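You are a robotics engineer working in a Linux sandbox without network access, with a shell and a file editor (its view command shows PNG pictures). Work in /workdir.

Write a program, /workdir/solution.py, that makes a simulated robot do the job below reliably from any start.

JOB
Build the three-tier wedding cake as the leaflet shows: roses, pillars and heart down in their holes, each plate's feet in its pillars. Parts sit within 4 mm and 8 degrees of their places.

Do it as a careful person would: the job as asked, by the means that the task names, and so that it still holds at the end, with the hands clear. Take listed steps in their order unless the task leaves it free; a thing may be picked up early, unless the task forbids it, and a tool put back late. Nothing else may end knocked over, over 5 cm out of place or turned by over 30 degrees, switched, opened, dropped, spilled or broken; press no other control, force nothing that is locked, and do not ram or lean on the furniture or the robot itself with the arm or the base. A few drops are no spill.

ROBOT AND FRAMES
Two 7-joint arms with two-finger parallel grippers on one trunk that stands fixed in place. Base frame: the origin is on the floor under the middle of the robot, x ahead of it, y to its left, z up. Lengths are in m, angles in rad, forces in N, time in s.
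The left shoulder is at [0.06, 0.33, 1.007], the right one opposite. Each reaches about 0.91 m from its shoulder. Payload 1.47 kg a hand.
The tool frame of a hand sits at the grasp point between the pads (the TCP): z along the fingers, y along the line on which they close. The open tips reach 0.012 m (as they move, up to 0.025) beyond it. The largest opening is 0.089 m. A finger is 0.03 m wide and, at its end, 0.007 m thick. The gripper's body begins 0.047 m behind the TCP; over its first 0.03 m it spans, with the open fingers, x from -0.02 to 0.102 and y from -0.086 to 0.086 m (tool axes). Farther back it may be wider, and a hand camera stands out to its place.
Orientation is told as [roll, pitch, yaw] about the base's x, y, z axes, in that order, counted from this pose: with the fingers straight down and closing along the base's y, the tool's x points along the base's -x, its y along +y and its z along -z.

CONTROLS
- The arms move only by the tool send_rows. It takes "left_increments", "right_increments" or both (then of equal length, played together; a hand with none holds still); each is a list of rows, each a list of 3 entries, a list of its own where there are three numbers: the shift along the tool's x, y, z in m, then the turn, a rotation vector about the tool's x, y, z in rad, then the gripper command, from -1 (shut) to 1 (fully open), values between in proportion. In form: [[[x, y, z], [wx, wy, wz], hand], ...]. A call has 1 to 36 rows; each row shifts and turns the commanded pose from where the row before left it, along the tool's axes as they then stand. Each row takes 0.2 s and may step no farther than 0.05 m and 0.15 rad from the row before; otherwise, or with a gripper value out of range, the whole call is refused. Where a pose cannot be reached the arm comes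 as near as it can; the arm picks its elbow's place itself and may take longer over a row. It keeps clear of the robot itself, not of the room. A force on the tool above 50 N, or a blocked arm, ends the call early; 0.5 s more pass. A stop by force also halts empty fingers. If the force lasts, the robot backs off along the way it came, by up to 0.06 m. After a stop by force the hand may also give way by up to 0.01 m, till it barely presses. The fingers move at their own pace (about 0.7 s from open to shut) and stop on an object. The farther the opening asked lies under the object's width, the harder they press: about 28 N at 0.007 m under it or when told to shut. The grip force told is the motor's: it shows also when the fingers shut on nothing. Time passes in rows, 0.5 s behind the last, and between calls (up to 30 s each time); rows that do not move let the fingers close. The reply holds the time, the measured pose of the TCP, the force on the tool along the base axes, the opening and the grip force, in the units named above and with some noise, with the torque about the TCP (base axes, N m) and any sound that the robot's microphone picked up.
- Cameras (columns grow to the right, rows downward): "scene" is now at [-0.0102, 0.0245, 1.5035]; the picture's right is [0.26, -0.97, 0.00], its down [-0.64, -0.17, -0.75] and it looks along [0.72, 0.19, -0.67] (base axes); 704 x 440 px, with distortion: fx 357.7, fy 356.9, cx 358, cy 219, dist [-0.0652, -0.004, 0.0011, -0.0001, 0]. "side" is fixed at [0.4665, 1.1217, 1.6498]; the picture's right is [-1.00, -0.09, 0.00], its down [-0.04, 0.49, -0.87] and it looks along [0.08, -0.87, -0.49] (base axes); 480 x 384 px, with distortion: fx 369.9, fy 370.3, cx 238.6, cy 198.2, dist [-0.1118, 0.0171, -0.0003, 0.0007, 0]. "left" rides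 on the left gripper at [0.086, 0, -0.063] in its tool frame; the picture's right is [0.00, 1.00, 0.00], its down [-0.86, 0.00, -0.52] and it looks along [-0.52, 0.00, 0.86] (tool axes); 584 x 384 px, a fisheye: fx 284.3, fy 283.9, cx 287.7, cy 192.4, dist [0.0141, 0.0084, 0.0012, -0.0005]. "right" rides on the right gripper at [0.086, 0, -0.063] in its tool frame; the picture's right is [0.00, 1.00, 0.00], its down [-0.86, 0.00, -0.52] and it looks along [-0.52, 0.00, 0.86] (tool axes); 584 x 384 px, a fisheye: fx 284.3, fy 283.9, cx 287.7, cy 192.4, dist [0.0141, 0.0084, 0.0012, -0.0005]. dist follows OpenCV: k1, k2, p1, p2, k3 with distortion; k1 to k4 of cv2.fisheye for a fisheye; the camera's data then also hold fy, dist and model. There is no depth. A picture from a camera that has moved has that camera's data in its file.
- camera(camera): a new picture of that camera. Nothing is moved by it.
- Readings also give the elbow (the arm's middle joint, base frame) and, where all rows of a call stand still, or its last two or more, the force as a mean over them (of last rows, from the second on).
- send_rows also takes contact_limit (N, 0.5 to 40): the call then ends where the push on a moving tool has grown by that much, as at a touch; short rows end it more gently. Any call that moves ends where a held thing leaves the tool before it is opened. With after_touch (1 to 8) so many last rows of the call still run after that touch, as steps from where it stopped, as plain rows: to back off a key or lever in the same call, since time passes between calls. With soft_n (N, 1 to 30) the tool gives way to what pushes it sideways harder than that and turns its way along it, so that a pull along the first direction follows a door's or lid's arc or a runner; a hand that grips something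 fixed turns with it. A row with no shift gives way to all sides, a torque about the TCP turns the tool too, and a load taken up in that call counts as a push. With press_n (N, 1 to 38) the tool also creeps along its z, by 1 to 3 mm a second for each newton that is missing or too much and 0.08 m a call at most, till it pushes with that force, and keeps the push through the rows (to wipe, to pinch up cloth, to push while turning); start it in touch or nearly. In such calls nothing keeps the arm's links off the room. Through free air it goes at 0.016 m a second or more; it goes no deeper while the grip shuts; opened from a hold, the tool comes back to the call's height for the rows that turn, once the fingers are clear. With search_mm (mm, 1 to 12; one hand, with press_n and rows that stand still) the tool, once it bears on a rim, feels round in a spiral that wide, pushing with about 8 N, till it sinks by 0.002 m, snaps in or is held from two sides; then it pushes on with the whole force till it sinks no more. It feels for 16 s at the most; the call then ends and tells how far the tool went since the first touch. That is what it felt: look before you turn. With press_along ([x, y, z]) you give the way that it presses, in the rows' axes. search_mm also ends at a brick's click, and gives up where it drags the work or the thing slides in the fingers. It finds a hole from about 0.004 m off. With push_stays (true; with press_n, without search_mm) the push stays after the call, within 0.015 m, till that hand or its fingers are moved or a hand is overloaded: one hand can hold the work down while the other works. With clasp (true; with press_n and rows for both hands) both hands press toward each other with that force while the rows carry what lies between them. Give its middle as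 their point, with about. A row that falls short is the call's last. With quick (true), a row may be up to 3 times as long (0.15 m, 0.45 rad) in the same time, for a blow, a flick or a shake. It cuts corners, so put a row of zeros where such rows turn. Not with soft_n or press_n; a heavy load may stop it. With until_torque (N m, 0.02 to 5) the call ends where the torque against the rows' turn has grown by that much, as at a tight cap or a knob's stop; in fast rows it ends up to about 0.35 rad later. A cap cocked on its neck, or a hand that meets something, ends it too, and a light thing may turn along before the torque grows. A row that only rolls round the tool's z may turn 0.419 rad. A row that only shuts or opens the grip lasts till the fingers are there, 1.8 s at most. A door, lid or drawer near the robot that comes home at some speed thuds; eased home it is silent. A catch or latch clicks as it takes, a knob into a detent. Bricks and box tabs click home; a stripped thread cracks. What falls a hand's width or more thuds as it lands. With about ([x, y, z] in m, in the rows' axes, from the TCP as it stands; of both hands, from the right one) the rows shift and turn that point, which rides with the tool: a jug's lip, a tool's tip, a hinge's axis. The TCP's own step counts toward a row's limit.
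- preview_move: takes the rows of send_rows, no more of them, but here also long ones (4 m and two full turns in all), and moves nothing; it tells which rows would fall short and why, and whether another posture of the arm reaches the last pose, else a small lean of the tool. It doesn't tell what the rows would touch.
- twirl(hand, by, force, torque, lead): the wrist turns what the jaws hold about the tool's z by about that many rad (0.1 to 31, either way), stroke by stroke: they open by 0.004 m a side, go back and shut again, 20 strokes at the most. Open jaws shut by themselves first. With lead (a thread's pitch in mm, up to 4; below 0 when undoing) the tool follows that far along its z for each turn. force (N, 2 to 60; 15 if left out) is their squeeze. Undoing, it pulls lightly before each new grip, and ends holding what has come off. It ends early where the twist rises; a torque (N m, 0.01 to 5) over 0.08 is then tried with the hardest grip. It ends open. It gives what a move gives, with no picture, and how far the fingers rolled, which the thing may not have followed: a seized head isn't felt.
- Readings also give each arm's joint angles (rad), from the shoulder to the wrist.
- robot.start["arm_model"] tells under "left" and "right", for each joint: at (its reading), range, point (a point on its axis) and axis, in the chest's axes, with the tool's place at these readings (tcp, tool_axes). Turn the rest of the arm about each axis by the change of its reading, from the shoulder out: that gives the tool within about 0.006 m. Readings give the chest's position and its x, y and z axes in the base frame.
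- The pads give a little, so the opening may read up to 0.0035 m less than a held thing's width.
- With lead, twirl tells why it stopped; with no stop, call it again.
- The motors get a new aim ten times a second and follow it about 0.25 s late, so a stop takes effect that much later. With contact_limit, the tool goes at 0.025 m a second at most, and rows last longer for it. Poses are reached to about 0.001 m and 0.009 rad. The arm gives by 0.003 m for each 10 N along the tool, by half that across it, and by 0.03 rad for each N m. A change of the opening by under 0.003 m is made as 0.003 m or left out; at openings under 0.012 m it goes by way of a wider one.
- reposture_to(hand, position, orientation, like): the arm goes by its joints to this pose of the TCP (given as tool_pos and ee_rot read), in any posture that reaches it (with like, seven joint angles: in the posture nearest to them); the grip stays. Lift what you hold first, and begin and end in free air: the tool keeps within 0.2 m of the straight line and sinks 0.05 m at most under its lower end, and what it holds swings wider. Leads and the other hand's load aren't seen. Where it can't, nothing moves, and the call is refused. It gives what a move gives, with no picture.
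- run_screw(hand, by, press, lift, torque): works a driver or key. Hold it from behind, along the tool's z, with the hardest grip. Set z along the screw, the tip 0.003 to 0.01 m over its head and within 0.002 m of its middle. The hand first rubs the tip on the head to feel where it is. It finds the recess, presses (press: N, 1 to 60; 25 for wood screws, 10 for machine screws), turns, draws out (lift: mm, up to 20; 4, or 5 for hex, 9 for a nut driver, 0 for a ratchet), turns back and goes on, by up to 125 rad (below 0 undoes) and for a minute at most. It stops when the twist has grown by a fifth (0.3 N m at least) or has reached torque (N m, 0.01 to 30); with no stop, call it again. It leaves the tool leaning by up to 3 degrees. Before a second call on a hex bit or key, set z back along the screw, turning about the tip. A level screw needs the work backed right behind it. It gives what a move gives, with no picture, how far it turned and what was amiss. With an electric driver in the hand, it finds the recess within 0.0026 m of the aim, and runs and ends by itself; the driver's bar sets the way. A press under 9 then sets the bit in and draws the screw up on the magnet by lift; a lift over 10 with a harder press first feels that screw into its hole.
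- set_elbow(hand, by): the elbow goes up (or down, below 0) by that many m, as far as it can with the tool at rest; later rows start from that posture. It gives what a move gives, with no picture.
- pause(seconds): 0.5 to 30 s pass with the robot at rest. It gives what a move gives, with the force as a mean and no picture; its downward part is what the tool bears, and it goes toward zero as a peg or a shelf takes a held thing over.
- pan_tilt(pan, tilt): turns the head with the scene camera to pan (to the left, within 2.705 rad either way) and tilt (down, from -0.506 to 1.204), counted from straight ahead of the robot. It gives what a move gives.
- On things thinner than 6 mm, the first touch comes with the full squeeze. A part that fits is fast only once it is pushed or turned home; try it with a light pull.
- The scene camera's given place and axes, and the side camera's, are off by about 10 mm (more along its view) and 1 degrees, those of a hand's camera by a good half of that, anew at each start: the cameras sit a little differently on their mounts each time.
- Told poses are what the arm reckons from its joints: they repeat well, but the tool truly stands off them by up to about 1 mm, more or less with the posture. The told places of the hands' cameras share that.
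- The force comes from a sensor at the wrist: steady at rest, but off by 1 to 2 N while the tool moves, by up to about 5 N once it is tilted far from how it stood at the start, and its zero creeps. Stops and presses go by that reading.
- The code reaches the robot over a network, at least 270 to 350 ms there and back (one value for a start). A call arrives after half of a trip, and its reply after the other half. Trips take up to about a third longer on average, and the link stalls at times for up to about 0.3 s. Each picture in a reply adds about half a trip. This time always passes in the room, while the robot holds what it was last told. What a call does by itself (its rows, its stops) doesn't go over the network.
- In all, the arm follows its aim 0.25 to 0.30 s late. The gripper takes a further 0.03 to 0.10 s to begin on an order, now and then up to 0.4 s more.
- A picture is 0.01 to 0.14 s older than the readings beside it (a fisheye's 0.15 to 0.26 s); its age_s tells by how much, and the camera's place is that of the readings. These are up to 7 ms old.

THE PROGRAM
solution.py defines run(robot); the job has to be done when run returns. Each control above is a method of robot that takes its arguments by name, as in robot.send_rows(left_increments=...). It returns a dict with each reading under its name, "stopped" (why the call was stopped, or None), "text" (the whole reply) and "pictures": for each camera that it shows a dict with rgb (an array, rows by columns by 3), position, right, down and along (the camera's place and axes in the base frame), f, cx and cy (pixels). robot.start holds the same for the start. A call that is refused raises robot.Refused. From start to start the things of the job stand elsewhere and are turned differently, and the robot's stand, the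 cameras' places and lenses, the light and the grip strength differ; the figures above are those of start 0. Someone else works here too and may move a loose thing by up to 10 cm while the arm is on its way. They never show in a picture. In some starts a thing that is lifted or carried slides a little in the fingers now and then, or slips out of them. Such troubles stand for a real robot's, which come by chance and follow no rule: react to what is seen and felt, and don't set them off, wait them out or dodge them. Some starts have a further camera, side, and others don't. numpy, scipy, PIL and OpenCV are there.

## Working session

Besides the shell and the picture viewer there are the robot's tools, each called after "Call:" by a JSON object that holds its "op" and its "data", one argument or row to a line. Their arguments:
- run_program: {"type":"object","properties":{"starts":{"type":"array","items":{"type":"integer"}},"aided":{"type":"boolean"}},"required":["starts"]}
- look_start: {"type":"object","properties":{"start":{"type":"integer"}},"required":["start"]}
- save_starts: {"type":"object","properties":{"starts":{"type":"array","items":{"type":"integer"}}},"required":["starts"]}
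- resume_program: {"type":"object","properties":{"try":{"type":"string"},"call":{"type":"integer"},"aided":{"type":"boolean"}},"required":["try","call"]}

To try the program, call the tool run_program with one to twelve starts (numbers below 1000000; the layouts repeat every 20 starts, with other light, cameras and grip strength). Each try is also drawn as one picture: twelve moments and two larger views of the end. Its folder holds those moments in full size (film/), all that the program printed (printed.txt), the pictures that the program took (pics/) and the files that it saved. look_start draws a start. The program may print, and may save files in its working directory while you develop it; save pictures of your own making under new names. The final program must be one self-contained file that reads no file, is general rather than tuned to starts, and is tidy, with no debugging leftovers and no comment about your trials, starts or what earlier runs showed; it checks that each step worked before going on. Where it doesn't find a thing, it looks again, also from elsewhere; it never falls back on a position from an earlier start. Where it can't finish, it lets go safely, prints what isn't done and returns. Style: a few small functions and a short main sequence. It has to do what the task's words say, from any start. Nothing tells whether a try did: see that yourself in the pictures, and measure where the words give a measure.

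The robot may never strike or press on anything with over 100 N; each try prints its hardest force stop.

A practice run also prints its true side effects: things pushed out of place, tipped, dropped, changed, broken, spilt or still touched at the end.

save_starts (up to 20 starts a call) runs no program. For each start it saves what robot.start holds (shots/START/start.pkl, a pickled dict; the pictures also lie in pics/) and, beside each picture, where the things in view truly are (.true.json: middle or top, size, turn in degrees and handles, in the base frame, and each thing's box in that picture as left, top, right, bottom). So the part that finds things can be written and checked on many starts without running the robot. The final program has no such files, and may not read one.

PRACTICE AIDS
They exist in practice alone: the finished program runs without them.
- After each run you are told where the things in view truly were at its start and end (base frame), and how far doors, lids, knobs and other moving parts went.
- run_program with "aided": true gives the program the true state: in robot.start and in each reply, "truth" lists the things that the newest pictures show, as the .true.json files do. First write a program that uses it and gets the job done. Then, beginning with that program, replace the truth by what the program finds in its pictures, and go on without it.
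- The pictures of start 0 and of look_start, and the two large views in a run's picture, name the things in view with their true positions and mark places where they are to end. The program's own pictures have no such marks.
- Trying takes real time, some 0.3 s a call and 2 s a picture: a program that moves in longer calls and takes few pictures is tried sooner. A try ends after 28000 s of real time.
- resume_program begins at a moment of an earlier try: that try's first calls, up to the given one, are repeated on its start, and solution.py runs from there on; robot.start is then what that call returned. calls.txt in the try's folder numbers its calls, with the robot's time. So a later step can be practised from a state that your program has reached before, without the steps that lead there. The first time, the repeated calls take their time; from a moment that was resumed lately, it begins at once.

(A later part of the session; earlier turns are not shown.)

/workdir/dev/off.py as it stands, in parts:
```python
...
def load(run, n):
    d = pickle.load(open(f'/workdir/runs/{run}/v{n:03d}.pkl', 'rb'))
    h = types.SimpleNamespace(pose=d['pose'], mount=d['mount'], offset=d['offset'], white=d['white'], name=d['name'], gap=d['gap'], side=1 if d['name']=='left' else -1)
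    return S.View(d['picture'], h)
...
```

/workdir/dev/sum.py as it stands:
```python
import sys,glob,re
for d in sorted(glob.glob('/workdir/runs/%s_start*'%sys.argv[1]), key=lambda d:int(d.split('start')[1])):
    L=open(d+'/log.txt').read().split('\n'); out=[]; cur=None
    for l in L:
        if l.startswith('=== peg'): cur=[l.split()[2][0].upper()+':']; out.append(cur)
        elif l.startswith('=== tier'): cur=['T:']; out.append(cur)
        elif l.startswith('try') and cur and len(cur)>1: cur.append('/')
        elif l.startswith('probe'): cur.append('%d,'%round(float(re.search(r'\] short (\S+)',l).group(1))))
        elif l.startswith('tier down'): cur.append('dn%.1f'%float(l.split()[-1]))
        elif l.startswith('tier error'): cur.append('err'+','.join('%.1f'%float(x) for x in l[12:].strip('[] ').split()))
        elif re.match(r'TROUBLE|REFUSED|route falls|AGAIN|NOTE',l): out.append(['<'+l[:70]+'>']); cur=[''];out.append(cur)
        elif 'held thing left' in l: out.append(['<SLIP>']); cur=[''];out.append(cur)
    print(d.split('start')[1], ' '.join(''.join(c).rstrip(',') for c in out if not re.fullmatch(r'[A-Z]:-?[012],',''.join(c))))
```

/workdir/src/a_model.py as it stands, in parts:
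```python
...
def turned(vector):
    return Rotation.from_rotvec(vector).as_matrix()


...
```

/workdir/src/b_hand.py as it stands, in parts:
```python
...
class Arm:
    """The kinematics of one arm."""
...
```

Call:
{"op": "run_program", "data": {
  "starts": [35,28,46,47,48,49,50,51,52,53,54,55]
}}

```text
start 35: the program ran to its end; ended at 770 s after 461 calls; force stops 0; side effects: none; picture: runs/029_start35/film.png
truly, at the start (base frame, m): bottom cake tier middle [0.775, 0.021, 0.779], turned -91.0 degrees; pink sugar rose middle [0.615, -0.38, 0.762], turned -91.0 degrees; pink sugar rose middle [0.617, -0.32, 0.762], turned -91.0 degrees; pink sugar rose middle [0.618, -0.26, 0.762], turned -91.0 degrees; pink sugar rose middle [0.62, -0.2, 0.762], turned -91.0 degrees; large red sugar rose middle [0.621, -0.14, 0.765], turned -91.0 degrees; long pillar middle [0.685, 0.199, 0.783], turned -91.0 degrees; long pillar middle [0.686, 0.261, 0.783], turned -91.0 degrees; long pillar middle [0.688, 0.322, 0.783], turned -91.0 degrees; long pillar middle [0.689, 0.384, 0.783], turned -91.0 degrees; middle cake tier middle [0.827, 0.285, 0.79], turned -91.0 degrees; small yellow sugar rose middle [0.685, -0.382, 0.76], turned -91.0 degrees; small yellow sugar rose middle [0.687, -0.322, 0.76], turned -91.0 degrees; small yellow sugar rose middle [0.688, -0.262, 0.76], turned -91.0 degrees; small yellow sugar rose middle [0.69, -0.202, 0.76], turned -91.0 degrees; short pillar middle [0.62, 0.2, 0.773], turned -91.0 degrees
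truly, at the end (base frame, m): bottom cake tier middle [0.775, 0.021, 0.779], turned -91.0 degrees; pink sugar rose middle [0.697, 0.023, 0.822], turned -57.0 degrees; pink sugar rose middle [0.774, -0.058, 0.822], turned -73.0 degrees; pink sugar rose middle [0.778, 0.1, 0.822], turned -71.0 degrees; pink sugar rose middle [0.854, 0.019, 0.822], turned -82.0 degrees; large red sugar rose middle [0.776, 0.021, 0.825], turned -83.0 degrees; long pillar middle [0.811, -0.017, 0.843], turned -116.0 degrees; long pillar middle [0.813, 0.057, 0.843], turned -134.0 degrees; long pillar middle [0.738, -0.014, 0.843], turned -118.0 degrees; long pillar middle [0.74, 0.059, 0.843], turned -118.0 degrees; middle cake tier middle [0.776, 0.021, 0.913], turned -92.0 degrees; small yellow sugar rose middle [0.724, 0.022, 0.945], turned -58.0 degrees; small yellow sugar rose middle [0.774, -0.032, 0.945], turned -68.0 degrees; small yellow sugar rose middle [0.778, 0.072, 0.945], turned -70.0 degrees; short pillar middle [0.801, -0.006, 0.958], turned -76.0 degrees; short pillar middle [0.802, 0.045, 0.958], turned -99.0 degrees
The cake is built.

start 28: the program ran to its end; ended at 768 s after 452 calls; force stops 0; side effects: none; picture: runs/029_start28/film.png
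truly, at the start (base frame, m): bottom cake tier middle [0.775, 0.047, 0.779], turned -90.0 degrees; pink sugar rose middle [0.626, -0.358, 0.762], turned -90.0 degrees; pink sugar rose middle [0.626, -0.298, 0.762], turned -90.0 degrees; pink sugar rose middle [0.626, -0.238, 0.762], turned -90.0 degrees; pink sugar rose middle [0.626, -0.178, 0.762], turned -90.0 degrees; large red sugar rose middle [0.625, -0.118, 0.765], turned -90.0 degrees; long pillar middle [0.679, 0.222, 0.783], turned -90.0 degrees; long pillar middle [0.679, 0.284, 0.783], turned -90.0 degrees; long pillar middle [0.679, 0.346, 0.783], turned -90.0 degrees; long pillar middle [0.679, 0.408, 0.783], turned -90.0 degrees; middle cake tier middle [0.819, 0.312, 0.79], turned -90.0 degrees; small yellow sugar rose middle [0.696, -0.358, 0.76], turned -90.0 degrees; small yellow sugar rose middle [0.696, -0.298, 0.76], turned -90.0 degrees; small yellow sugar rose middle [0.696, -0.238, 0.76], turned -90.0 degrees; small yellow sugar rose middle [0.696, -0.178, 0.76], turned -90.0 degrees; short pillar middle [0.614, 0.222, 0.773], turned -90.0 degrees
truly, at the end (base frame, m): bottom cake tier middle [0.775, 0.047, 0.779], turned -90.0 degrees; pink sugar rose middle [0.696, 0.048, 0.822], turned -55.0 degrees; pink sugar rose middle [0.776, -0.031, 0.822], turned -70.0 degrees; pink sugar rose middle [0.775, 0.127, 0.822], turned -67.0 degrees; pink sugar rose middle [0.855, 0.048, 0.822], turned -79.0 degrees; large red sugar rose middle [0.775, 0.048, 0.825], turned -82.0 degrees; long pillar middle [0.811, 0.01, 0.843], turned -115.0 degrees; long pillar middle [0.811, 0.085, 0.843], turned -109.0 degrees; long pillar middle [0.738, 0.011, 0.843], turned -117.0 degrees; long pillar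 middle [0.738, 0.084, 0.843], turned -118.0 degrees; middle cake tier middle [0.775, 0.048, 0.913], turned -90.0 degrees; small yellow sugar rose middle [0.723, 0.049, 0.945], turned -58.0 degrees; small yellow sugar rose middle [0.774, -0.003, 0.945], turned -70.0 degrees; small yellow sugar rose middle [0.775, 0.101, 0.945], turned -68.0 degrees; short pillar middle [0.8, 0.022, 0.958], turned -89.0 degrees; short pillar middle [0.801, 0.073, 0.958], turned -104.0 degrees
The cake is built.

start 46: the program ran to its end; ended at 743 s after 449 calls; force stops 0; side effects: none; picture: runs/029_start46/film.png
truly, at the start (base frame, m): bottom cake tier middle [0.777, 0.03, 0.779], turned -89.0 degrees; pink sugar rose middle [0.631, -0.376, 0.762], turned -89.0 degrees; pink sugar rose middle [0.631, -0.316, 0.762], turned -89.0 degrees; pink sugar rose middle [0.63, -0.256, 0.762], turned -89.0 degrees; pink sugar rose middle [0.63, -0.196, 0.762], turned -89.0 degrees; large red sugar rose middle [0.629, -0.136, 0.765], turned -89.0 degrees; long pillar middle [0.681, 0.205, 0.783], turned -89.0 degrees; long pillar middle [0.68, 0.267, 0.783], turned -89.0 degrees; long pillar middle [0.68, 0.329, 0.783], turned -89.0 degrees; long pillar middle [0.679, 0.391, 0.783], turned -89.0 degrees; middle cake tier middle [0.82, 0.296, 0.79], turned -89.0 degrees; small yellow sugar rose middle [0.701, -0.375, 0.76], turned -89.0 degrees; small yellow sugar rose middle [0.701, -0.315, 0.76], turned -89.0 degrees; small yellow sugar rose middle [0.7, -0.255, 0.76], turned -89.0 degrees; small yellow sugar rose middle [0.7, -0.195, 0.76], turned -89.0 degrees; short pillar middle [0.616, 0.204, 0.773], turned -89.0 degrees
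truly, at the end (base frame, m): bottom cake tier middle [0.777, 0.03, 0.779], turned -89.0 degrees; pink sugar rose middle [0.699, 0.03, 0.822], turned -55.0 degrees; pink sugar rose middle [0.778, -0.048, 0.822], turned -69.0 degrees; pink sugar rose middle [0.777, 0.109, 0.822], turned -65.0 degrees; pink sugar rose middle [0.857, 0.032, 0.822], turned -80.0 degrees; large red sugar rose middle [0.778, 0.031, 0.825], turned -81.0 degrees; long pillar middle [0.815, -0.006, 0.843], turned -107.0 degrees; long pillar middle [0.814, 0.068, 0.843], turned -108.0 degrees; long pillar middle [0.741, -0.006, 0.843], turned -115.0 degrees; long pillar middle [0.74, 0.067, 0.843], turned -116.0 degrees; middle cake tier middle [0.777, 0.031, 0.913], turned -90.0 degrees; small yellow sugar rose middle [0.725, 0.031, 0.945], turned -57.0 degrees; small yellow sugar rose middle [0.778, -0.021, 0.945], turned -68.0 degrees; small yellow sugar rose middle [0.777, 0.084, 0.945], turned -67.0 degrees; short pillar middle [0.803, 0.005, 0.958], turned -73.0 degrees; short pillar middle [0.802, 0.056, 0.958], turned -109.0 degrees
The cake is built.

start 47: the program ran to its end; ended at 751 s after 452 calls; force stops 0; side effects: none; picture: runs/029_start47/film.png
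truly, at the start (base frame, m): bottom cake tier middle [0.783, 0.051, 0.779], turned -89.0 degrees; pink sugar rose middle [0.64, -0.357, 0.762], turned -89.0 degrees; pink sugar rose middle [0.639, -0.297, 0.762], turned -89.0 degrees; pink sugar rose middle [0.638, -0.237, 0.762], turned -89.0 degrees; pink sugar rose middle [0.637, -0.177, 0.762], turned -89.0 degrees; large red sugar rose middle [0.636, -0.117, 0.765], turned -89.0 degrees; long pillar middle [0.684, 0.224, 0.783], turned -89.0 degrees; long pillar middle [0.683, 0.286, 0.783], turned -89.0 degrees; long pillar middle [0.682, 0.348, 0.783], turned -89.0 degrees; long pillar middle [0.681, 0.41, 0.783], turned -89.0 degrees; middle cake tier middle [0.822, 0.316, 0.79], turned -89.0 degrees; small yellow sugar rose middle [0.71, -0.356, 0.76], turned -89.0 degrees; small yellow sugar rose middle [0.709, -0.296, 0.76], turned -89.0 degrees; small yellow sugar rose middle [0.708, -0.236, 0.76], turned -89.0 degrees; small yellow sugar rose middle [0.707, -0.176, 0.76], turned -89.0 degrees; short pillar middle [0.619, 0.222, 0.773], turned -89.0 degrees
truly, at the end (base frame, m): bottom cake tier middle [0.783, 0.051, 0.779], turned -89.0 degrees; pink sugar rose middle [0.703, 0.05, 0.822], turned -55.0 degrees; pink sugar rose middle [0.785, -0.028, 0.822], turned -70.0 degrees; pink sugar rose middle [0.782, 0.13, 0.822], turned -66.0 degrees; pink sugar rose middle [0.862, 0.053, 0.822], turned -59.0 degrees; large red sugar rose middle [0.783, 0.051, 0.825], turned -79.0 degrees; long pillar middle [0.82, 0.015, 0.843], turned -113.0 degrees; long pillar middle [0.819, 0.089, 0.843], turned -108.0 degrees; long pillar middle [0.747, 0.014, 0.843], turned -117.0 degrees; long pillar middle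 [0.746, 0.087, 0.843], turned -116.0 degrees; middle cake tier middle [0.783, 0.052, 0.913], turned -89.0 degrees; small yellow sugar rose middle [0.731, 0.052, 0.945], turned -57.0 degrees; small yellow sugar rose middle [0.783, 0.0, 0.945], turned -68.0 degrees; small yellow sugar rose middle [0.782, 0.105, 0.945], turned -67.0 degrees; short pillar middle [0.758, 0.026, 0.958], turned -126.0 degrees; short pillar middle [0.757, 0.076, 0.958], turned -101.0 degrees
The cake is built.

start 48: the program ran to its end; ended at 798 s after 463 calls; force stops 0; side effects: none; picture: runs/029_start48/film.png
truly, at the start (base frame, m): bottom cake tier middle [0.775, 0.048, 0.779], turned -90.0 degrees; pink sugar rose middle [0.626, -0.358, 0.762], turned -90.0 degrees; pink sugar rose middle [0.626, -0.298, 0.762], turned -90.0 degrees; pink sugar rose middle [0.626, -0.238, 0.762], turned -90.0 degrees; pink sugar rose middle [0.626, -0.178, 0.762], turned -90.0 degrees; large red sugar rose middle [0.625, -0.118, 0.765], turned -90.0 degrees; long pillar middle [0.679, 0.222, 0.783], turned -90.0 degrees; long pillar middle [0.679, 0.284, 0.783], turned -90.0 degrees; long pillar middle [0.679, 0.346, 0.783], turned -90.0 degrees; long pillar middle [0.679, 0.408, 0.783], turned -90.0 degrees; middle cake tier middle [0.819, 0.313, 0.79], turned -90.0 degrees; small yellow sugar rose middle [0.696, -0.358, 0.76], turned -90.0 degrees; small yellow sugar rose middle [0.696, -0.298, 0.76], turned -90.0 degrees; small yellow sugar rose middle [0.696, -0.238, 0.76], turned -90.0 degrees; small yellow sugar rose middle [0.696, -0.178, 0.76], turned -90.0 degrees; short pillar middle [0.614, 0.222, 0.773], turned -90.0 degrees
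truly, at the end (base frame, m): bottom cake tier middle [0.775, 0.048, 0.779], turned -90.0 degrees; pink sugar rose middle [0.696, 0.047, 0.822], turned -58.0 degrees; pink sugar rose middle [0.776, -0.031, 0.822], turned -70.0 degrees; pink sugar rose middle [0.775, 0.127, 0.822], turned -67.0 degrees; pink sugar rose middle [0.855, 0.048, 0.822], turned -80.0 degrees; large red sugar rose middle [0.775, 0.048, 0.825], turned -81.0 degrees; long pillar middle [0.812, 0.01, 0.843], turned -115.0 degrees; long pillar middle [0.812, 0.084, 0.843], turned -110.0 degrees; long pillar middle [0.739, 0.01, 0.843], turned -117.0 degrees; long pillar middle [0.738, 0.084, 0.843], turned -118.0 degrees; middle cake tier middle [0.775, 0.048, 0.913], turned -90.0 degrees; small yellow sugar rose middle [0.723, 0.048, 0.945], turned -58.0 degrees; small yellow sugar rose middle [0.774, -0.005, 0.945], turned -68.0 degrees; small yellow sugar rose middle [0.776, 0.099, 0.945], turned -70.0 degrees; short pillar middle [0.801, 0.022, 0.958], turned -76.0 degrees; short pillar middle [0.801, 0.073, 0.958], turned -112.0 degrees
The cake is built.

start 49: the program ran to its end; ended at 767 s after 453 calls; force stops 0; side effects: none; picture: runs/029_start49/film.png
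truly, at the start (base frame, m): bottom cake tier middle [0.782, 0.03, 0.779], turned -91.0 degrees; pink sugar rose middle [0.624, -0.372, 0.762], turned -91.0 degrees; pink sugar rose middle [0.625, -0.312, 0.762], turned -91.0 degrees; pink sugar rose middle [0.626, -0.252, 0.762], turned -91.0 degrees; pink sugar rose middle [0.627, -0.192, 0.762], turned -91.0 degrees; large red sugar rose middle [0.629, -0.132, 0.765], turned -91.0 degrees; long pillar middle [0.691, 0.206, 0.783], turned -91.0 degrees; long pillar middle [0.692, 0.268, 0.783], turned -91.0 degrees; long pillar middle [0.693, 0.33, 0.783], turned -91.0 degrees; long pillar middle [0.695, 0.392, 0.783], turned -91.0 degrees; middle cake tier middle [0.833, 0.294, 0.79], turned -91.0 degrees; small yellow sugar rose middle [0.694, -0.374, 0.76], turned -91.0 degrees; small yellow sugar rose middle [0.695, -0.314, 0.76], turned -91.0 degrees; small yellow sugar rose middle [0.696, -0.254, 0.76], turned -91.0 degrees; small yellow sugar rose middle [0.697, -0.194, 0.76], turned -91.0 degrees; short pillar middle [0.626, 0.208, 0.773], turned -91.0 degrees
truly, at the end (base frame, m): bottom cake tier middle [0.782, 0.03, 0.779], turned -91.0 degrees; pink sugar rose middle [0.704, 0.031, 0.822], turned -57.0 degrees; pink sugar rose middle [0.78, -0.049, 0.822], turned -72.0 degrees; pink sugar rose middle [0.783, 0.108, 0.822], turned -73.0 degrees; pink sugar rose middle [0.861, 0.029, 0.822], turned -81.0 degrees; large red sugar rose middle [0.783, 0.029, 0.825], turned -83.0 degrees; long pillar middle [0.819, -0.008, 0.843], turned -102.0 degrees; long pillar middle [0.82, 0.066, 0.843], turned -111.0 degrees; long pillar middle [0.745, -0.007, 0.843], turned -117.0 degrees; long pillar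 middle [0.746, 0.067, 0.843], turned -119.0 degrees; middle cake tier middle [0.783, 0.029, 0.913], turned -90.0 degrees; small yellow sugar rose middle [0.731, 0.029, 0.945], turned -58.0 degrees; small yellow sugar rose middle [0.782, -0.022, 0.945], turned -79.0 degrees; small yellow sugar rose middle [0.782, 0.082, 0.945], turned -72.0 degrees; short pillar middle [0.809, 0.003, 0.958], turned -76.0 degrees; short pillar middle [0.809, 0.054, 0.958], turned -95.0 degrees
The cake is built.

start 50: the program ran to its end; ended at 790 s after 453 calls; force stops 0; side effects: none; picture: runs/029_start50/film.png
truly, at the start (base frame, m): bottom cake tier middle [0.781, 0.055, 0.779], turned -89.0 degrees; pink sugar rose middle [0.637, -0.353, 0.762], turned -89.0 degrees; pink sugar rose middle [0.636, -0.293, 0.762], turned -89.0 degrees; pink sugar rose middle [0.636, -0.233, 0.762], turned -89.0 degrees; pink sugar rose middle [0.635, -0.173, 0.762], turned -89.0 degrees; large red sugar rose middle [0.634, -0.113, 0.765], turned -89.0 degrees; long pillar middle [0.683, 0.228, 0.783], turned -89.0 degrees; long pillar middle [0.682, 0.29, 0.783], turned -89.0 degrees; long pillar middle [0.681, 0.352, 0.783], turned -89.0 degrees; long pillar middle [0.68, 0.414, 0.783], turned -89.0 degrees; middle cake tier middle [0.822, 0.32, 0.79], turned -89.0 degrees; small yellow sugar rose middle [0.707, -0.352, 0.76], turned -89.0 degrees; small yellow sugar rose middle [0.706, -0.292, 0.76], turned -89.0 degrees; small yellow sugar rose middle [0.706, -0.232, 0.76], turned -89.0 degrees; small yellow sugar rose middle [0.705, -0.172, 0.76], turned -89.0 degrees; short pillar middle [0.618, 0.227, 0.773], turned -89.0 degrees
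truly, at the end (base frame, m): bottom cake tier middle [0.781, 0.055, 0.779], turned -89.0 degrees; pink sugar rose middle [0.703, 0.053, 0.822], turned -55.0 degrees; pink sugar rose middle [0.783, -0.024, 0.822], turned -70.0 degrees; pink sugar rose middle [0.78, 0.133, 0.822], turned -69.0 degrees; pink sugar rose middle [0.861, 0.056, 0.822], turned -79.0 degrees; large red sugar rose middle [0.781, 0.055, 0.825], turned -81.0 degrees; long pillar middle [0.819, 0.019, 0.843], turned -97.0 degrees; long pillar middle [0.817, 0.092, 0.843], turned -108.0 degrees; long pillar middle [0.745, 0.017, 0.843], turned -131.0 degrees; long pillar middle [0.744, 0.091, 0.843], turned -116.0 degrees; middle cake tier middle [0.781, 0.055, 0.913], turned -88.0 degrees; small yellow sugar rose middle [0.73, 0.053, 0.945], turned -57.0 degrees; small yellow sugar rose middle [0.783, 0.003, 0.945], turned -68.0 degrees; small yellow sugar rose middle [0.78, 0.107, 0.945], turned -66.0 degrees; small yellow sugar rose middle [0.834, 0.057, 0.945], turned -94.0 degrees; short pillar middle [0.808, 0.03, 0.958], turned -75.0 degrees
The cake is built.

start 51: the program ran to its end; ended at 815 s after 501 calls; force stops 0; side effects: none; picture: runs/029_start51/film.png
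truly, at the start (base frame, m): bottom cake tier middle [0.778, 0.051, 0.779], turned -91.0 degrees; pink sugar rose middle [0.625, -0.353, 0.762], turned -91.0 degrees; pink sugar rose middle [0.625, -0.293, 0.762], turned -91.0 degrees; pink sugar rose middle [0.626, -0.233, 0.762], turned -91.0 degrees; pink sugar rose middle [0.626, -0.173, 0.762], turned -91.0 degrees; large red sugar rose middle [0.627, -0.113, 0.765], turned -91.0 degrees; long pillar middle [0.685, 0.227, 0.783], turned -91.0 degrees; long pillar middle [0.686, 0.289, 0.783], turned -91.0 degrees; long pillar middle [0.686, 0.351, 0.783], turned -91.0 degrees; long pillar middle [0.687, 0.413, 0.783], turned -91.0 degrees; middle cake tier middle [0.826, 0.315, 0.79], turned -91.0 degrees; small yellow sugar rose middle [0.695, -0.354, 0.76], turned -91.0 degrees; small yellow sugar rose middle [0.695, -0.294, 0.76], turned -91.0 degrees; small yellow sugar rose middle [0.696, -0.234, 0.76], turned -91.0 degrees; small yellow sugar rose middle [0.696, -0.174, 0.76], turned -91.0 degrees; short pillar middle [0.62, 0.227, 0.773], turned -91.0 degrees
truly, at the end (base frame, m): bottom cake tier middle [0.778, 0.051, 0.779], turned -91.0 degrees; pink sugar rose middle [0.699, 0.051, 0.822], turned -57.0 degrees; pink sugar rose middle [0.778, -0.029, 0.822], turned -72.0 degrees; pink sugar rose middle [0.78, 0.13, 0.822], turned -69.0 degrees; pink sugar rose middle [0.858, 0.051, 0.822], turned -75.0 degrees; large red sugar rose middle [0.779, 0.051, 0.825], turned -83.0 degrees; long pillar middle [0.815, 0.014, 0.843], turned -103.0 degrees; long pillar middle [0.816, 0.087, 0.843], turned -98.0 degrees; long pillar middle [0.742, 0.014, 0.843], turned -118.0 degrees; long pillar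 middle [0.743, 0.088, 0.843], turned -119.0 degrees; middle cake tier middle [0.779, 0.051, 0.913], turned -91.0 degrees; small yellow sugar rose middle [0.727, 0.052, 0.945], turned -59.0 degrees; small yellow sugar rose middle [0.778, -0.001, 0.945], turned -70.0 degrees; small yellow sugar rose middle [0.78, 0.103, 0.945], turned -68.0 degrees; short pillar middle [0.804, 0.025, 0.958], turned -77.0 degrees; short pillar middle [0.805, 0.076, 0.958], turned -105.0 degrees
Trouble: the right arm did not arrive (out of reach)
The cake is built.

start 52: the program ran to its end; ended at 768 s after 460 calls; force stops 0; side effects: none; picture: runs/029_start52/film.png
truly, at the start (base frame, m): bottom cake tier middle [0.782, 0.041, 0.779], turned -92.0 degrees; pink sugar rose middle [0.619, -0.359, 0.762], turned -92.0 degrees; pink sugar rose middle [0.621, -0.299, 0.762], turned -92.0 degrees; pink sugar rose middle [0.623, -0.239, 0.762], turned -92.0 degrees; pink sugar rose middle [0.625, -0.179, 0.762], turned -92.0 degrees; large red sugar rose middle [0.627, -0.119, 0.765], turned -92.0 degrees; long pillar middle [0.693, 0.219, 0.783], turned -92.0 degrees; long pillar middle [0.695, 0.281, 0.783], turned -92.0 degrees; long pillar middle [0.697, 0.343, 0.783], turned -92.0 degrees; long pillar middle [0.699, 0.405, 0.783], turned -92.0 degrees; middle cake tier middle [0.836, 0.304, 0.79], turned -92.0 degrees; small yellow sugar rose middle [0.689, -0.361, 0.76], turned -92.0 degrees; small yellow sugar rose middle [0.691, -0.302, 0.76], turned -92.0 degrees; small yellow sugar rose middle [0.693, -0.242, 0.76], turned -92.0 degrees; small yellow sugar rose middle [0.695, -0.182, 0.76], turned -92.0 degrees; short pillar middle [0.628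, 0.221, 0.773], turned -92.0 degrees
truly, at the end (base frame, m): bottom cake tier middle [0.782, 0.041, 0.779], turned -92.0 degrees; pink sugar rose middle [0.703, 0.044, 0.822], turned -60.0 degrees; pink sugar rose middle [0.78, -0.037, 0.822], turned -73.0 degrees; pink sugar rose middle [0.784, 0.121, 0.822], turned -71.0 degrees; pink sugar rose middle [0.861, 0.039, 0.822], turned -82.0 degrees; large red sugar rose middle [0.782, 0.042, 0.825], turned -84.0 degrees; long pillar middle [0.819, 0.004, 0.843], turned -105.0 degrees; long pillar middle [0.821, 0.077, 0.843], turned -99.0 degrees; long pillar middle [0.745, 0.006, 0.843], turned -118.0 degrees; long pillar middle [0.747, 0.079, 0.843], turned -120.0 degrees; middle cake tier middle [0.783, 0.042, 0.913], turned -92.0 degrees; small yellow sugar rose middle [0.731, 0.044, 0.945], turned -59.0 degrees; small yellow sugar rose middle [0.781, -0.01, 0.945], turned -73.0 degrees; small yellow sugar rose middle [0.784, 0.094, 0.945], turned -74.0 degrees; short pillar middle [0.807, 0.016, 0.958], turned -73.0 degrees; short pillar middle [0.81, 0.066, 0.958], turned -106.0 degrees
The cake is built.

start 53: the program ran to its end; ended at 744 s after 461 calls; force stops 0; side effects: none; picture: runs/029_start53/film.png
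truly, at the start (base frame, m): bottom cake tier middle [0.78, 0.03, 0.779], turned -89.0 degrees; pink sugar rose middle [0.638, -0.378, 0.762], turned -89.0 degrees; pink sugar rose middle [0.637, -0.318, 0.762], turned -89.0 degrees; pink sugar rose middle [0.636, -0.258, 0.762], turned -89.0 degrees; pink sugar rose middle [0.634, -0.198, 0.762], turned -89.0 degrees; large red sugar rose middle [0.633, -0.138, 0.765], turned -89.0 degrees; long pillar middle [0.681, 0.203, 0.783], turned -89.0 degrees; long pillar middle [0.68, 0.265, 0.783], turned -89.0 degrees; long pillar middle [0.679, 0.327, 0.783], turned -89.0 degrees; long pillar middle [0.678, 0.389, 0.783], turned -89.0 degrees; middle cake tier middle [0.82, 0.296, 0.79], turned -89.0 degrees; small yellow sugar rose middle [0.708, -0.377, 0.76], turned -89.0 degrees; small yellow sugar rose middle [0.707, -0.317, 0.76], turned -89.0 degrees; small yellow sugar rose middle [0.706, -0.257, 0.76], turned -89.0 degrees; small yellow sugar rose middle [0.704, -0.197, 0.76], turned -89.0 degrees; short pillar middle [0.616, 0.202, 0.773], turned -89.0 degrees
truly, at the end (base frame, m): bottom cake tier middle [0.78, 0.03, 0.779], turned -89.0 degrees; pink sugar rose middle [0.701, 0.029, 0.822], turned -55.0 degrees; pink sugar rose middle [0.781, -0.048, 0.822], turned -69.0 degrees; pink sugar rose middle [0.778, 0.11, 0.822], turned -65.0 degrees; pink sugar rose middle [0.859, 0.031, 0.822], turned -83.0 degrees; large red sugar rose middle [0.779, 0.03, 0.825], turned -80.0 degrees; long pillar middle [0.818, -0.006, 0.843], turned -102.0 degrees; long pillar middle [0.816, 0.068, 0.843], turned -108.0 degrees; long pillar middle [0.744, -0.008, 0.843], turned -114.0 degrees; long pillar middle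 [0.742, 0.066, 0.843], turned -115.0 degrees; middle cake tier middle [0.78, 0.03, 0.913], turned -88.0 degrees; small yellow sugar rose middle [0.728, 0.027, 0.945], turned -56.0 degrees; small yellow sugar rose middle [0.782, -0.022, 0.945], turned -66.0 degrees; small yellow sugar rose middle [0.777, 0.083, 0.945], turned -66.0 degrees; short pillar middle [0.807, 0.005, 0.958], turned -67.0 degrees; short pillar middle [0.805, 0.056, 0.958], turned -107.0 degrees
The cake is built.

start 54: the program ran to its end; ended at 783 s after 463 calls; force stops 0; side effects: none; picture: runs/029_start54/film.png
truly, at the start (base frame, m): bottom cake tier middle [0.783, 0.045, 0.779], turned -92.0 degrees; pink sugar rose middle [0.616, -0.353, 0.762], turned -92.0 degrees; pink sugar rose middle [0.618, -0.293, 0.762], turned -92.0 degrees; pink sugar rose middle [0.621, -0.233, 0.762], turned -92.0 degrees; pink sugar rose middle [0.623, -0.173, 0.762], turned -92.0 degrees; large red sugar rose middle [0.626, -0.113, 0.765], turned -92.0 degrees; long pillar middle [0.696, 0.224, 0.783], turned -92.0 degrees; long pillar middle [0.698, 0.286, 0.783], turned -92.0 degrees; long pillar middle [0.701, 0.348, 0.783], turned -92.0 degrees; long pillar middle [0.704, 0.41, 0.783], turned -92.0 degrees; middle cake tier middle [0.839, 0.308, 0.79], turned -92.0 degrees; small yellow sugar rose middle [0.686, -0.356, 0.76], turned -92.0 degrees; small yellow sugar rose middle [0.688, -0.296, 0.76], turned -92.0 degrees; small yellow sugar rose middle [0.691, -0.236, 0.76], turned -92.0 degrees; small yellow sugar rose middle [0.693, -0.176, 0.76], turned -92.0 degrees; short pillar middle [0.631, 0.227, 0.773], turned -92.0 degrees
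truly, at the end (base frame, m): bottom cake tier middle [0.783, 0.045, 0.779], turned -92.0 degrees; pink sugar rose middle [0.704, 0.048, 0.822], turned -60.0 degrees; pink sugar rose middle [0.78, -0.033, 0.822], turned -76.0 degrees; pink sugar rose middle [0.786, 0.124, 0.822], turned -74.0 degrees; pink sugar rose middle [0.862, 0.042, 0.822], turned -83.0 degrees; large red sugar rose middle [0.783, 0.045, 0.825], turned -84.0 degrees; long pillar middle [0.819, 0.006, 0.843], turned -105.0 degrees; long pillar middle [0.821, 0.08, 0.843], turned -101.0 degrees; long pillar middle [0.745, 0.01, 0.843], turned -120.0 degrees; long pillar middle [0.747, 0.083, 0.843], turned -119.0 degrees; middle cake tier middle [0.782, 0.044, 0.913], turned -92.0 degrees; small yellow sugar rose middle [0.73, 0.046, 0.945], turned -61.0 degrees; small yellow sugar rose middle [0.78, -0.007, 0.945], turned -72.0 degrees; small yellow sugar rose middle [0.784, 0.095, 0.945], turned -70.0 degrees; short pillar middle [0.807, 0.017, 0.958], turned -79.0 degrees; short pillar middle [0.809, 0.068, 0.958], turned -109.0 degrees
The cake is built.

start 55: the program ran to its end; ended at 772 s after 449 calls; force stops 0; side effects: none; picture: runs/029_start55/film.png
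truly, at the start (base frame, m): bottom cake tier middle [0.775, 0.021, 0.779], turned -91.0 degrees; pink sugar rose middle [0.615, -0.38, 0.762], turned -91.0 degrees; pink sugar rose middle [0.617, -0.32, 0.762], turned -91.0 degrees; pink sugar rose middle [0.618, -0.26, 0.762], turned -91.0 degrees; pink sugar rose middle [0.62, -0.2, 0.762], turned -91.0 degrees; large red sugar rose middle [0.621, -0.14, 0.765], turned -91.0 degrees; long pillar middle [0.685, 0.198, 0.783], turned -91.0 degrees; long pillar middle [0.686, 0.26, 0.783], turned -91.0 degrees; long pillar middle [0.688, 0.322, 0.783], turned -91.0 degrees; long pillar middle [0.69, 0.384, 0.783], turned -91.0 degrees; middle cake tier middle [0.827, 0.285, 0.79], turned -91.0 degrees; small yellow sugar rose middle [0.685, -0.382, 0.76], turned -91.0 degrees; small yellow sugar rose middle [0.687, -0.322, 0.76], turned -91.0 degrees; small yellow sugar rose middle [0.688, -0.262, 0.76], turned -91.0 degrees; small yellow sugar rose middle [0.69, -0.202, 0.76], turned -91.0 degrees; short pillar middle [0.62, 0.2, 0.773], turned -91.0 degrees
truly, at the end (base frame, m): bottom cake tier middle [0.775, 0.021, 0.779], turned -91.0 degrees; pink sugar rose middle [0.696, 0.023, 0.822], turned -57.0 degrees; pink sugar rose middle [0.774, -0.058, 0.822], turned -72.0 degrees; pink sugar rose middle [0.778, 0.099, 0.822], turned -70.0 degrees; pink sugar rose middle [0.855, 0.019, 0.822], turned -81.0 degrees; large red sugar rose middle [0.776, 0.021, 0.825], turned -83.0 degrees; long pillar middle [0.812, -0.017, 0.843], turned -116.0 degrees; long pillar middle [0.813, 0.057, 0.843], turned -99.0 degrees; long pillar middle [0.738, -0.015, 0.843], turned -118.0 degrees; long pillar middle [0.74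, 0.059, 0.843], turned -119.0 degrees; middle cake tier middle [0.776, 0.02, 0.913], turned -91.0 degrees; small yellow sugar rose middle [0.724, 0.022, 0.945], turned -59.0 degrees; small yellow sugar rose middle [0.776, -0.031, 0.945], turned -70.0 degrees; small yellow sugar rose middle [0.777, 0.072, 0.945], turned -69.0 degrees; short pillar middle [0.801, -0.006, 0.958], turned -75.0 degrees; short pillar middle [0.802, 0.045, 0.958], turned -97.0 degrees
The cake is built.
```

```bash
cd /workdir; python dev/sum.py 029; grep -B8 -A3 TROUBLE runs/029_start51/log.txt | cut -c1-210; cat > dev/ends.py <<'E'
import sys,glob,cv2,numpy as np
ds=sorted(glob.glob('/workdir/runs/%s_start*'%sys.argv[1]), key=lambda d:int(d.split('start')[1]))
print(sorted(x.split('/')[-1] for x in glob.glob(ds[0]+'/film/*')))
E
python dev/ends.py 029
```

```text
28 P:10,1 T:dn-1.5err-0.5,0.6,-1.3 T:dn-1.3err-0.9,0.0,-0.0 H: <REFUSED reposture (0.6, 0.7)> -1
35 P:19,/9,0 P:5,0 T:dn-1.3err-0.3,0.1,-1.1 Y:18,/0 S:21,/-1 T:dn-1.3err-0.2,0.1,-0.0 H:16,15,/14,-1
46 R:16,0 T:dn-0.8err-0.7,-0.2,-0.8 T:dn-1.4err-0.6,-0.3,-0.0
47 P:8,0 P:20,/1 R:16,1 T:dn-0.9err0.1,-0.1,-1.4 T:dn-1.7err0.1,-0.4,0.0
48 R:3 P:19,/19,/19,/19,/18,/5 L:19,-1 L:19,0 T:dn-1.4err-0.5,0.0,-1.4 Y:19,/0 T:dn-1.9err-0.2,-0.1,-0.0
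49 R:21,/10,0 P:13,0 P:3 T:dn-1.6err0.8,-0.7,-2.1 Y:20,/0 T:dn-1.9err-0.8,-0.4,-0.0
50 R:17,0 T:dn-0.6err-0.1,0.5,-0.7 S: <REFUSED reposture (0.6, 0.7)> -1 T:dn-2.2err-0.6,-0.3,-0.0
51 T:dn-2.0err0.1,-0.1,-1.6 T:dn-1.7err-0.4,-0.5,-0.0 H: <REFUSED reposture (0.6, 0.7)>  <REFUSED reposture (0.1, 0.2)>  <REFUSED reposture (0.04, 0.1)> 0 <TROUBLE the right arm did not arrive (out of reach)> 
52 P:8,0 P:16,0 R:17,0 P:13,0 P:14,1 T:dn-1.8err1.0,0.4,-1.1 S: <REFUSED reposture (0.6, 0.7)>  <REFUSED reposture (0.1, 0.2)>  <REFUSED reposture (0.04, 0.1)> -1 T:dn-2.1err-0.7,0.4,-0.0
53 P:20,/9,0 P:14,-1 R:11,0 P:17,0 T:dn-1.5err0.2,-0.6,-0.9 Y:20,/0 Y:20,/0 T:dn-1.4err-0.7,0.1,-0.0
54 P:11,0 P:10,0 P:19,/1 T:dn-1.5err-0.2,-0.4,-1.1 Y:19,/-1 Y:19,/0 T:dn-0.6err-0.2,-0.1,-0.0 H: <REFUSED reposture (0.6, 0.7)>  <REFUSED reposture (0.1, 0.2)> -1
55 P:20,/0 L:18,0 T:dn-1.6err0.5,-0.5,-1.6 T:dn-1.5err-0.3,-0.3,-0.0
right rows 2 at [ 0.5975 -0.0189  1.0923] err [-0.1714 -0.0769 -0.1   ] q [ 0.87  0.67  0.03  1.03  2.12 -1.18 -1.67] F [ 0.8  0.4 -1.5] gap 0.0524 t 721.8 G 24.2 
right reposture [ 0.6285 -0.1144  0.868 ] err [ 0.0589  0.0193 -0.7017] q [ 0.79  0.55 -0.16  2.2   0.87 -0.65 -0.28] dq 0.01 gap 0.0524 t 724.8 
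right rows 2 at [ 0.6887 -0.1142  0.8388] err [0.2589 0.2193 0.0983] q [ 0.72  0.74 -0.18  1.98  0.79 -0.58 -0.26] F [ 0.6  0.7 -1.3] gap 0.0524 t 726.0 G 24.0 
right rows 3 at [ 0.6884 -0.1144  0.8315] err [-0.0411  0.0193 -0.2017] q [ 0.71  0.75 -0.18  1.98  0.78 -0.6  -0.24] F [ 0.8  0.6 -1.5] gap 0.0524 t 727.4 G 23.8 
try [ 0. -0.  0.]
right rows 18 at [ 0.6887 -0.1147  0.807 ] err [ 0.2589 -0.2807  1.2983] q [ 0.67  0.81 -0.14  1.97  0.72 -0.64 -0.19] F [0.8 0.1 0.7] gap 0.0524 t 731.9 G 23.9 
probe heart [0. 0. 0.] short 0.2983 [ 0.  -0.5  2.2]
right rows 1 at [ 0.6888 -0.1147  0.8057] err [ 0.3589 -0.2807 -0.0017] q [ 0.67  0.81 -0.14  1.97  0.72 -0.63 -0.19] F [ 0.8  0.5 -1.4] gap 0.0608 t 733.1 G 0.1 
TROUBLE the right arm did not arrive (out of reach)
   picture 105 left
   picture 106 right
left rows 1 at [0.6597 0.4704 0.9373] err [-0.4     0.2    -0.2726] q [-0.36  0.33  0.08  2.35 -0.15 -0.58  0.05] F [-0.6 -0.9 -0.3] gap 0.01 t 735.6 G 0.0 
['00_0s.png', '01_37s.png', '02_61s.png', '03_98s.png', '04_145s.png', '05_184s.png', '06_260s.png', '07_322s.png', '08_446s.png', '09_610s.png', '10_679s.png', '11_768s.png']
```

```bash
cd /workdir; for s in 51 52 54; do echo "--- $s"; grep -B5 -A5 REFUSED runs/029_start$s/log.txt | cut -c1-170 | grep -v "picture\|^--" | sed 's/err \[[^]]*\]//; s/F \[.*//' ; done; sed -n '/=== peg heart/,$p' runs/029_start51/log.txt | sed -n '/TROUBLE/,$p' | sed -n '/=== peg heart/,$p'| cut -c1-170 | sed 's/err \[[^]]*\]//; s/F \[.*//' | head -24
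```

```text
--- 51
right rows 8 at [ 0.6892 -0.1101  0.8062]  q [ 0.84  1.13 -0.25  1.2   2.01 -0.78 -1.09] 
right rows 1 at [ 0.6892 -0.1104  0.8067]  q [ 0.84  1.13 -0.25  1.2   2.01 -0.78 -1.09] 
right rows 4 at [ 0.689  -0.1103  0.8386]  q [ 0.82  1.06 -0.22  1.21  2.02 -0.81 -1.15] 
right rows 4 at [ 0.6886 -0.1102  0.9728]  q [ 0.74  0.88 -0.11  1.06  2.13 -0.98 -1.5 ] 
REFUSED reposture (0.6, 0.7)
right rows 4 at [ 0.6351 -0.0836  1.0727]  q [ 0.78  0.73 -0.02  0.99  2.15 -1.18 -1.64] 
REFUSED reposture (0.1, 0.2)
REFUSED reposture (0.04, 0.1)
right rows 13 at [ 0.6551 -0.0362  1.0924]  q [ 0.73  0.97  0.16  0.46  2.1  -1.27 -1.96] 
right rows 2 at [ 0.5975 -0.0189  1.0923]  q [ 0.87  0.67  0.03  1.03  2.12 -1.18 -1.67] 
right reposture [ 0.6285 -0.1144  0.868 ]  q [ 0.79  0.55 -0.16  2.2   0.87 -0.65 -0.28] dq 0.01 gap 0.0524 t 724.8 
right rows 2 at [ 0.6887 -0.1142  0.8388]  q [ 0.72  0.74 -0.18  1.98  0.79 -0.58 -0.26] 
right rows 3 at [ 0.6884 -0.1144  0.8315]  q [ 0.71  0.75 -0.18  1.98  0.78 -0.6  -0.24] 
--- 52
left rows 6 at [0.6178 0.223  0.7971]  q [ 0.19  0.67 -0.    2.42  0.   -0.94  0.  ] 
left rows 1 at [0.6177 0.223  0.7971]  q [ 0.19  0.66 -0.    2.42  0.   -0.93  0.  ] 
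left rows 4 at [0.6179 0.2238 0.8307]  q [ 0.19  0.54 -0.    2.46  0.   -0.85  0.  ] 
left rows 8 at [0.5581 0.235  1.071 ]  q [ 0.18 -0.36  0.01  2.62  0.02 -0.1  -0.01] 
REFUSED reposture (0.6, 0.7)
REFUSED reposture (0.1, 0.2)
left reposture [0.5798 0.206  1.0666]  q [-0.18 -0.28  0.42  2.53  0.01 -0.12  0.13] dq 0.02 gap 0.0225 t 561.6 
REFUSED reposture (0.04, 0.1)
left rows 19 at [0.7241 0.0056 1.0366]  q [-1.75 -0.83  2.    1.62  0.14  0.3   0.75] 
left rows 1 at [0.7241 0.0058 1.0365]  q [-1.75 -0.83  2.    1.62  0.14  0.3   0.75] 
refresh 3 [-1.815   0.5399 -0.2353] -1.8745 [-0.1 -0.2 -0.1  0.2  0.2 -0.1]
left rows 7 at [0.7973 0.0163 1.0101]  q [-2.05 -0.97  2.17  1.32  0.21  0.33  0.68] 
--- 54
right rows 6 at [ 0.686  -0.1149  0.8069]  q [ 0.9   0.91 -0.32  1.8   1.21 -0.54 -0.37] 
right rows 1 at [ 0.686  -0.1149  0.8069]  q [ 0.9   0.91 -0.32  1.8   1.2  -0.54 -0.37] 
right rows 4 at [ 0.6861 -0.1147  0.8392]  q [ 0.94  0.84 -0.36  1.8   1.32 -0.5  -0.5 ] 
right rows 3 at [ 0.6264 -0.1058  0.9036]  q [ 1.06  0.6  -0.36  1.96  1.52 -0.57 -0.72] 
REFUSED reposture (0.6, 0.7)
right rows 2 at [ 0.5675 -0.0962  0.9336]  q [ 1.15  0.44 -0.32  2.09  1.61 -0.69 -0.78] 
REFUSED reposture (0.1, 0.2)
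right reposture [ 0.5859 -0.076   0.9611]  q [ 1.95  0.85 -1.4   2.31  0.52  0.01  0.56] dq 0.01 gap 0.0524 t 751.9 
right reposture [ 0.605  -0.0551  0.9887]  q [ 1.91  0.83 -1.42  2.2   0.41  0.08  0.61] dq 0.01 gap 0.0524 t 753.0 
right reposture [ 0.6227 -0.0345  1.0168]  q [ 1.86  0.8  -1.43  2.08  0.31  0.17  0.65] dq 0.01 gap 0.0524 t 754.3 
right reposture [ 0.6413 -0.0146  1.0435]  q [ 1.78  0.76 -1.39  1.96  0.18  0.23  0.71] dq 0.01 gap 0.0524 t 755.5 
right reposture [0.6592 0.0054 1.0717]  q [ 1.69  0.7  -1.32  1.81  0.03  0.31  0.79] dq 0.01 gap 0.0524 t 756.8 
=== peg heart [ 0.6985 -0.114   0.7604] -> [0.7796 0.0488 1.0484]
plan right [57.      0.     -1.2338] 0.3262 0.506
right reposture [ 0.7051 -0.1136  0.8523]  q [ 0.86  0.75 -0.39  1.96  0.7  -0.47 -0.09] dq 0.02 gap 0.0 t 780.1 
right rows 1 at [ 0.705  -0.1134  0.8523]  q [ 0.86  0.75 -0.39  1.96  0.7  -0.47 -0.09] 
right rows 1 at [ 0.705  -0.1134  0.8523]  q [ 0.86  0.75 -0.39  1.96  0.7  -0.47 -0.09] 
   picture 113 right
blob heart 0.1963 [ 1.1883 -0.9569 -0.    ]
right rows 6 at [ 0.6888 -0.1144  0.8062]  q [ 0.8   0.83 -0.31  1.99  0.64 -0.58 -0.02] 
right rows 1 at [ 0.6886 -0.1144  0.8064]  q [ 0.8   0.83 -0.31  2.    0.64 -0.58 -0.02] 
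   picture 114 right
right rows 4 at [ 0.6885 -0.1151  0.8388]  q [ 0.84  0.74 -0.35  2.02  0.68 -0.53 -0.07] 
right rows 2 at [ 0.6282 -0.1146  0.8679]  q [ 0.97  0.57 -0.38  2.24  0.78 -0.59 -0.12] 
right reposture [0.633  0.0518 1.1271]  q [ 1.73  0.55 -1.27  1.7  -0.19  0.46  0.9 ] dq 0.01 gap 0.0524 t 793.2 
right rows 2 at [0.6929 0.051  1.1265]  q [ 1.41  0.64 -1.06  1.48 -0.09  0.47  0.78] 
   picture 115 right
refresh 1 [ 0.8744 -0.252   0.0044] -1.2338 [-0.  0.]
right rows 6 at [0.7703 0.048  1.1189]  q [ 1.05  0.82 -0.85  1.09  0.04  0.56  0.67] 
try [ 0. -0.  0.]
right rows 18 at [0.77   0.0483 1.0937]  q [ 1.08  0.83 -0.87  1.17  0.03  0.48  0.7 ] 
probe heart [0. 0. 0.] short -0.6837 [ 0.2 -0.1  0.3]
right rows 1 at [0.77   0.0482 1.0936]  q [ 1.08  0.83 -0.87  1.18  0.03  0.48  0.7 ] 
right rows 6 at [0.7879 0.049  1.1408]  q [ 0.94  0.88 -0.8   0.88  0.06  0.66  0.64] 
   picture 116 right
blob heart 0.1634 [ 1.3495 -0.1629 -0.    ]
```

```bash
cd /workdir; sed -n '/=== tier top/,/TROUBLE/p' runs/029_start51/log.txt | sed -n '/tier error/,$p' | cut -c1-170 | sed 's/err \[[^]]*\]//; s/F \[.*//' | head -24; python - <<'E'
import pickle,numpy as np
np.set_printoptions(precision=3,suppress=True,linewidth=200)
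s=pickle.load(open('shots/4/start.pkl','rb'))
for n in ('left','right'):
    m=s['arm_model'][n]; print(n); print(np.array(m['range']).T); print(np.array(m['at']))
import sys; sys.path.insert(0,'.'); import solution as S
a=S.Arm(s,'left')
# joint points/axes at q=0
rot,shift=np.eye(3),np.zeros(3)
for p,ax,st in zip(a.points,a.axes,S.turned(a.axes*(np.zeros(7)-a.zero)[:,None])):
    print(rot@p+shift, rot@ax); shift,rot=shift+rot@(p-st@p),rot@st
print(rot@a.tcp+shift)
E
```

```text
tier error [-0.4073 -0.4935 -0.0001]
right rows 7 at [ 0.7977 -0.0786  0.9923]  q [-0.57  1.66  1.65  1.68  0.11 -0.45 -0.21] 
   picture 102 left
garland 0.0023 -0.0455
measured top tier [0.7796 0.0488 1.0484] [ 0.      0.     -1.2793] 1 0.0
CHECKPOINT top tier 691.2
=== peg heart [ 0.697  -0.117   0.7604] -> [0.7796 0.0488 1.0484]
plan right [57.      0.     -1.2338] 0.3227 0.506
left reposture [0.6599 0.4699 0.9374]  q [-0.36  0.33  0.08  2.35 -0.15 -0.58  0.05] dq 0.04 gap 0.0 t 693.7 
left rows 1 at [0.6602 0.4704 0.9377]  q [-0.36  0.33  0.08  2.35 -0.15 -0.58  0.05] 
right rows 2 at [ 0.7496 -0.1155  0.9925]  q [-0.77  1.67  1.64  1.95  0.11 -0.52 -0.2 ] 
right reposture [ 0.7149 -0.1158  0.956 ]  q [-0.42  0.73  0.72  2.06 -0.37 -0.66  0.85] dq 0.01 gap 0.014 t 698.6 
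right reposture [ 0.6794 -0.1161  0.9193]  q [ 0.17  0.47  0.21  2.21  0.09 -0.6   0.46] dq 0.01 gap 0.014 t 700.4 
right reposture [ 0.6432 -0.1161  0.8825]  q [ 0.85  0.54 -0.26  2.17  0.86 -0.58 -0.28] dq 0.03 gap 0.014 t 702.3 
right rows 2 at [ 0.7036 -0.1152  0.8527]  q [ 0.76  0.73 -0.26  1.95  0.78 -0.52 -0.23] 
right rows 1 at [ 0.7031 -0.1161  0.8525]  q [ 0.76  0.73 -0.26  1.95  0.78 -0.52 -0.23] 
   picture 103 right
blob heart 0.1971 [ 1.9943  2.5442 -0.    ]
right rows 8 at [ 0.6892 -0.1101  0.8062]  q [ 0.84  1.13 -0.25  1.2   2.01 -0.78 -1.09] 
right rows 1 at [ 0.6892 -0.1104  0.8067]  q [ 0.84  1.13 -0.25  1.2   2.01 -0.78 -1.09] 
   picture 104 right
right rows 4 at [ 0.689  -0.1103  0.8386]  q [ 0.82  1.06 -0.22  1.21  2.02 -0.81 -1.15] 
right rows 4 at [ 0.6886 -0.1102  0.9728]  q [ 0.74  0.88 -0.11  1.06  2.13 -0.98 -1.5 ] 
REFUSED reposture (0.6, 0.7)
left
[[-3.054 -2.025 -3.054 -0.052 -3.054 -1.658 -3.054]
 [ 3.054  2.059  3.054  3.159  3.054  3.107  3.054]]
[ 0.698 -0.233 -0.239  2.054 -0.057  1.315 -2.662]
right
[[-3.054 -2.025 -3.054 -0.052 -3.054 -1.658 -3.054]
 [ 3.054  2.059  3.054  3.159  3.054  3.107  3.054]]
[-0.49   0.147 -0.268  1.808  0.042  1.193  2.371]
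[0.0601 0.3301 1.0071] [ 0.  0. -1.]
[0.0601 0.3301 1.0071] [0.0004 1.     0.    ]
[0.0601 0.3301 1.3001] [ 0. -0. -1.]
[0.1126 0.33   1.3001] [0.0005 1.     0.    ]
[0.0351 0.3301 1.6427] [ 0.0001  0.     -1.    ]
[0.0351 0.3301 1.6427] [0.0006 1.     0.0001]
[-0.0409  0.3302  1.7396] [ 0.0001  0.0001 -1.    ]
[-0.041   0.3302  1.8894]
```

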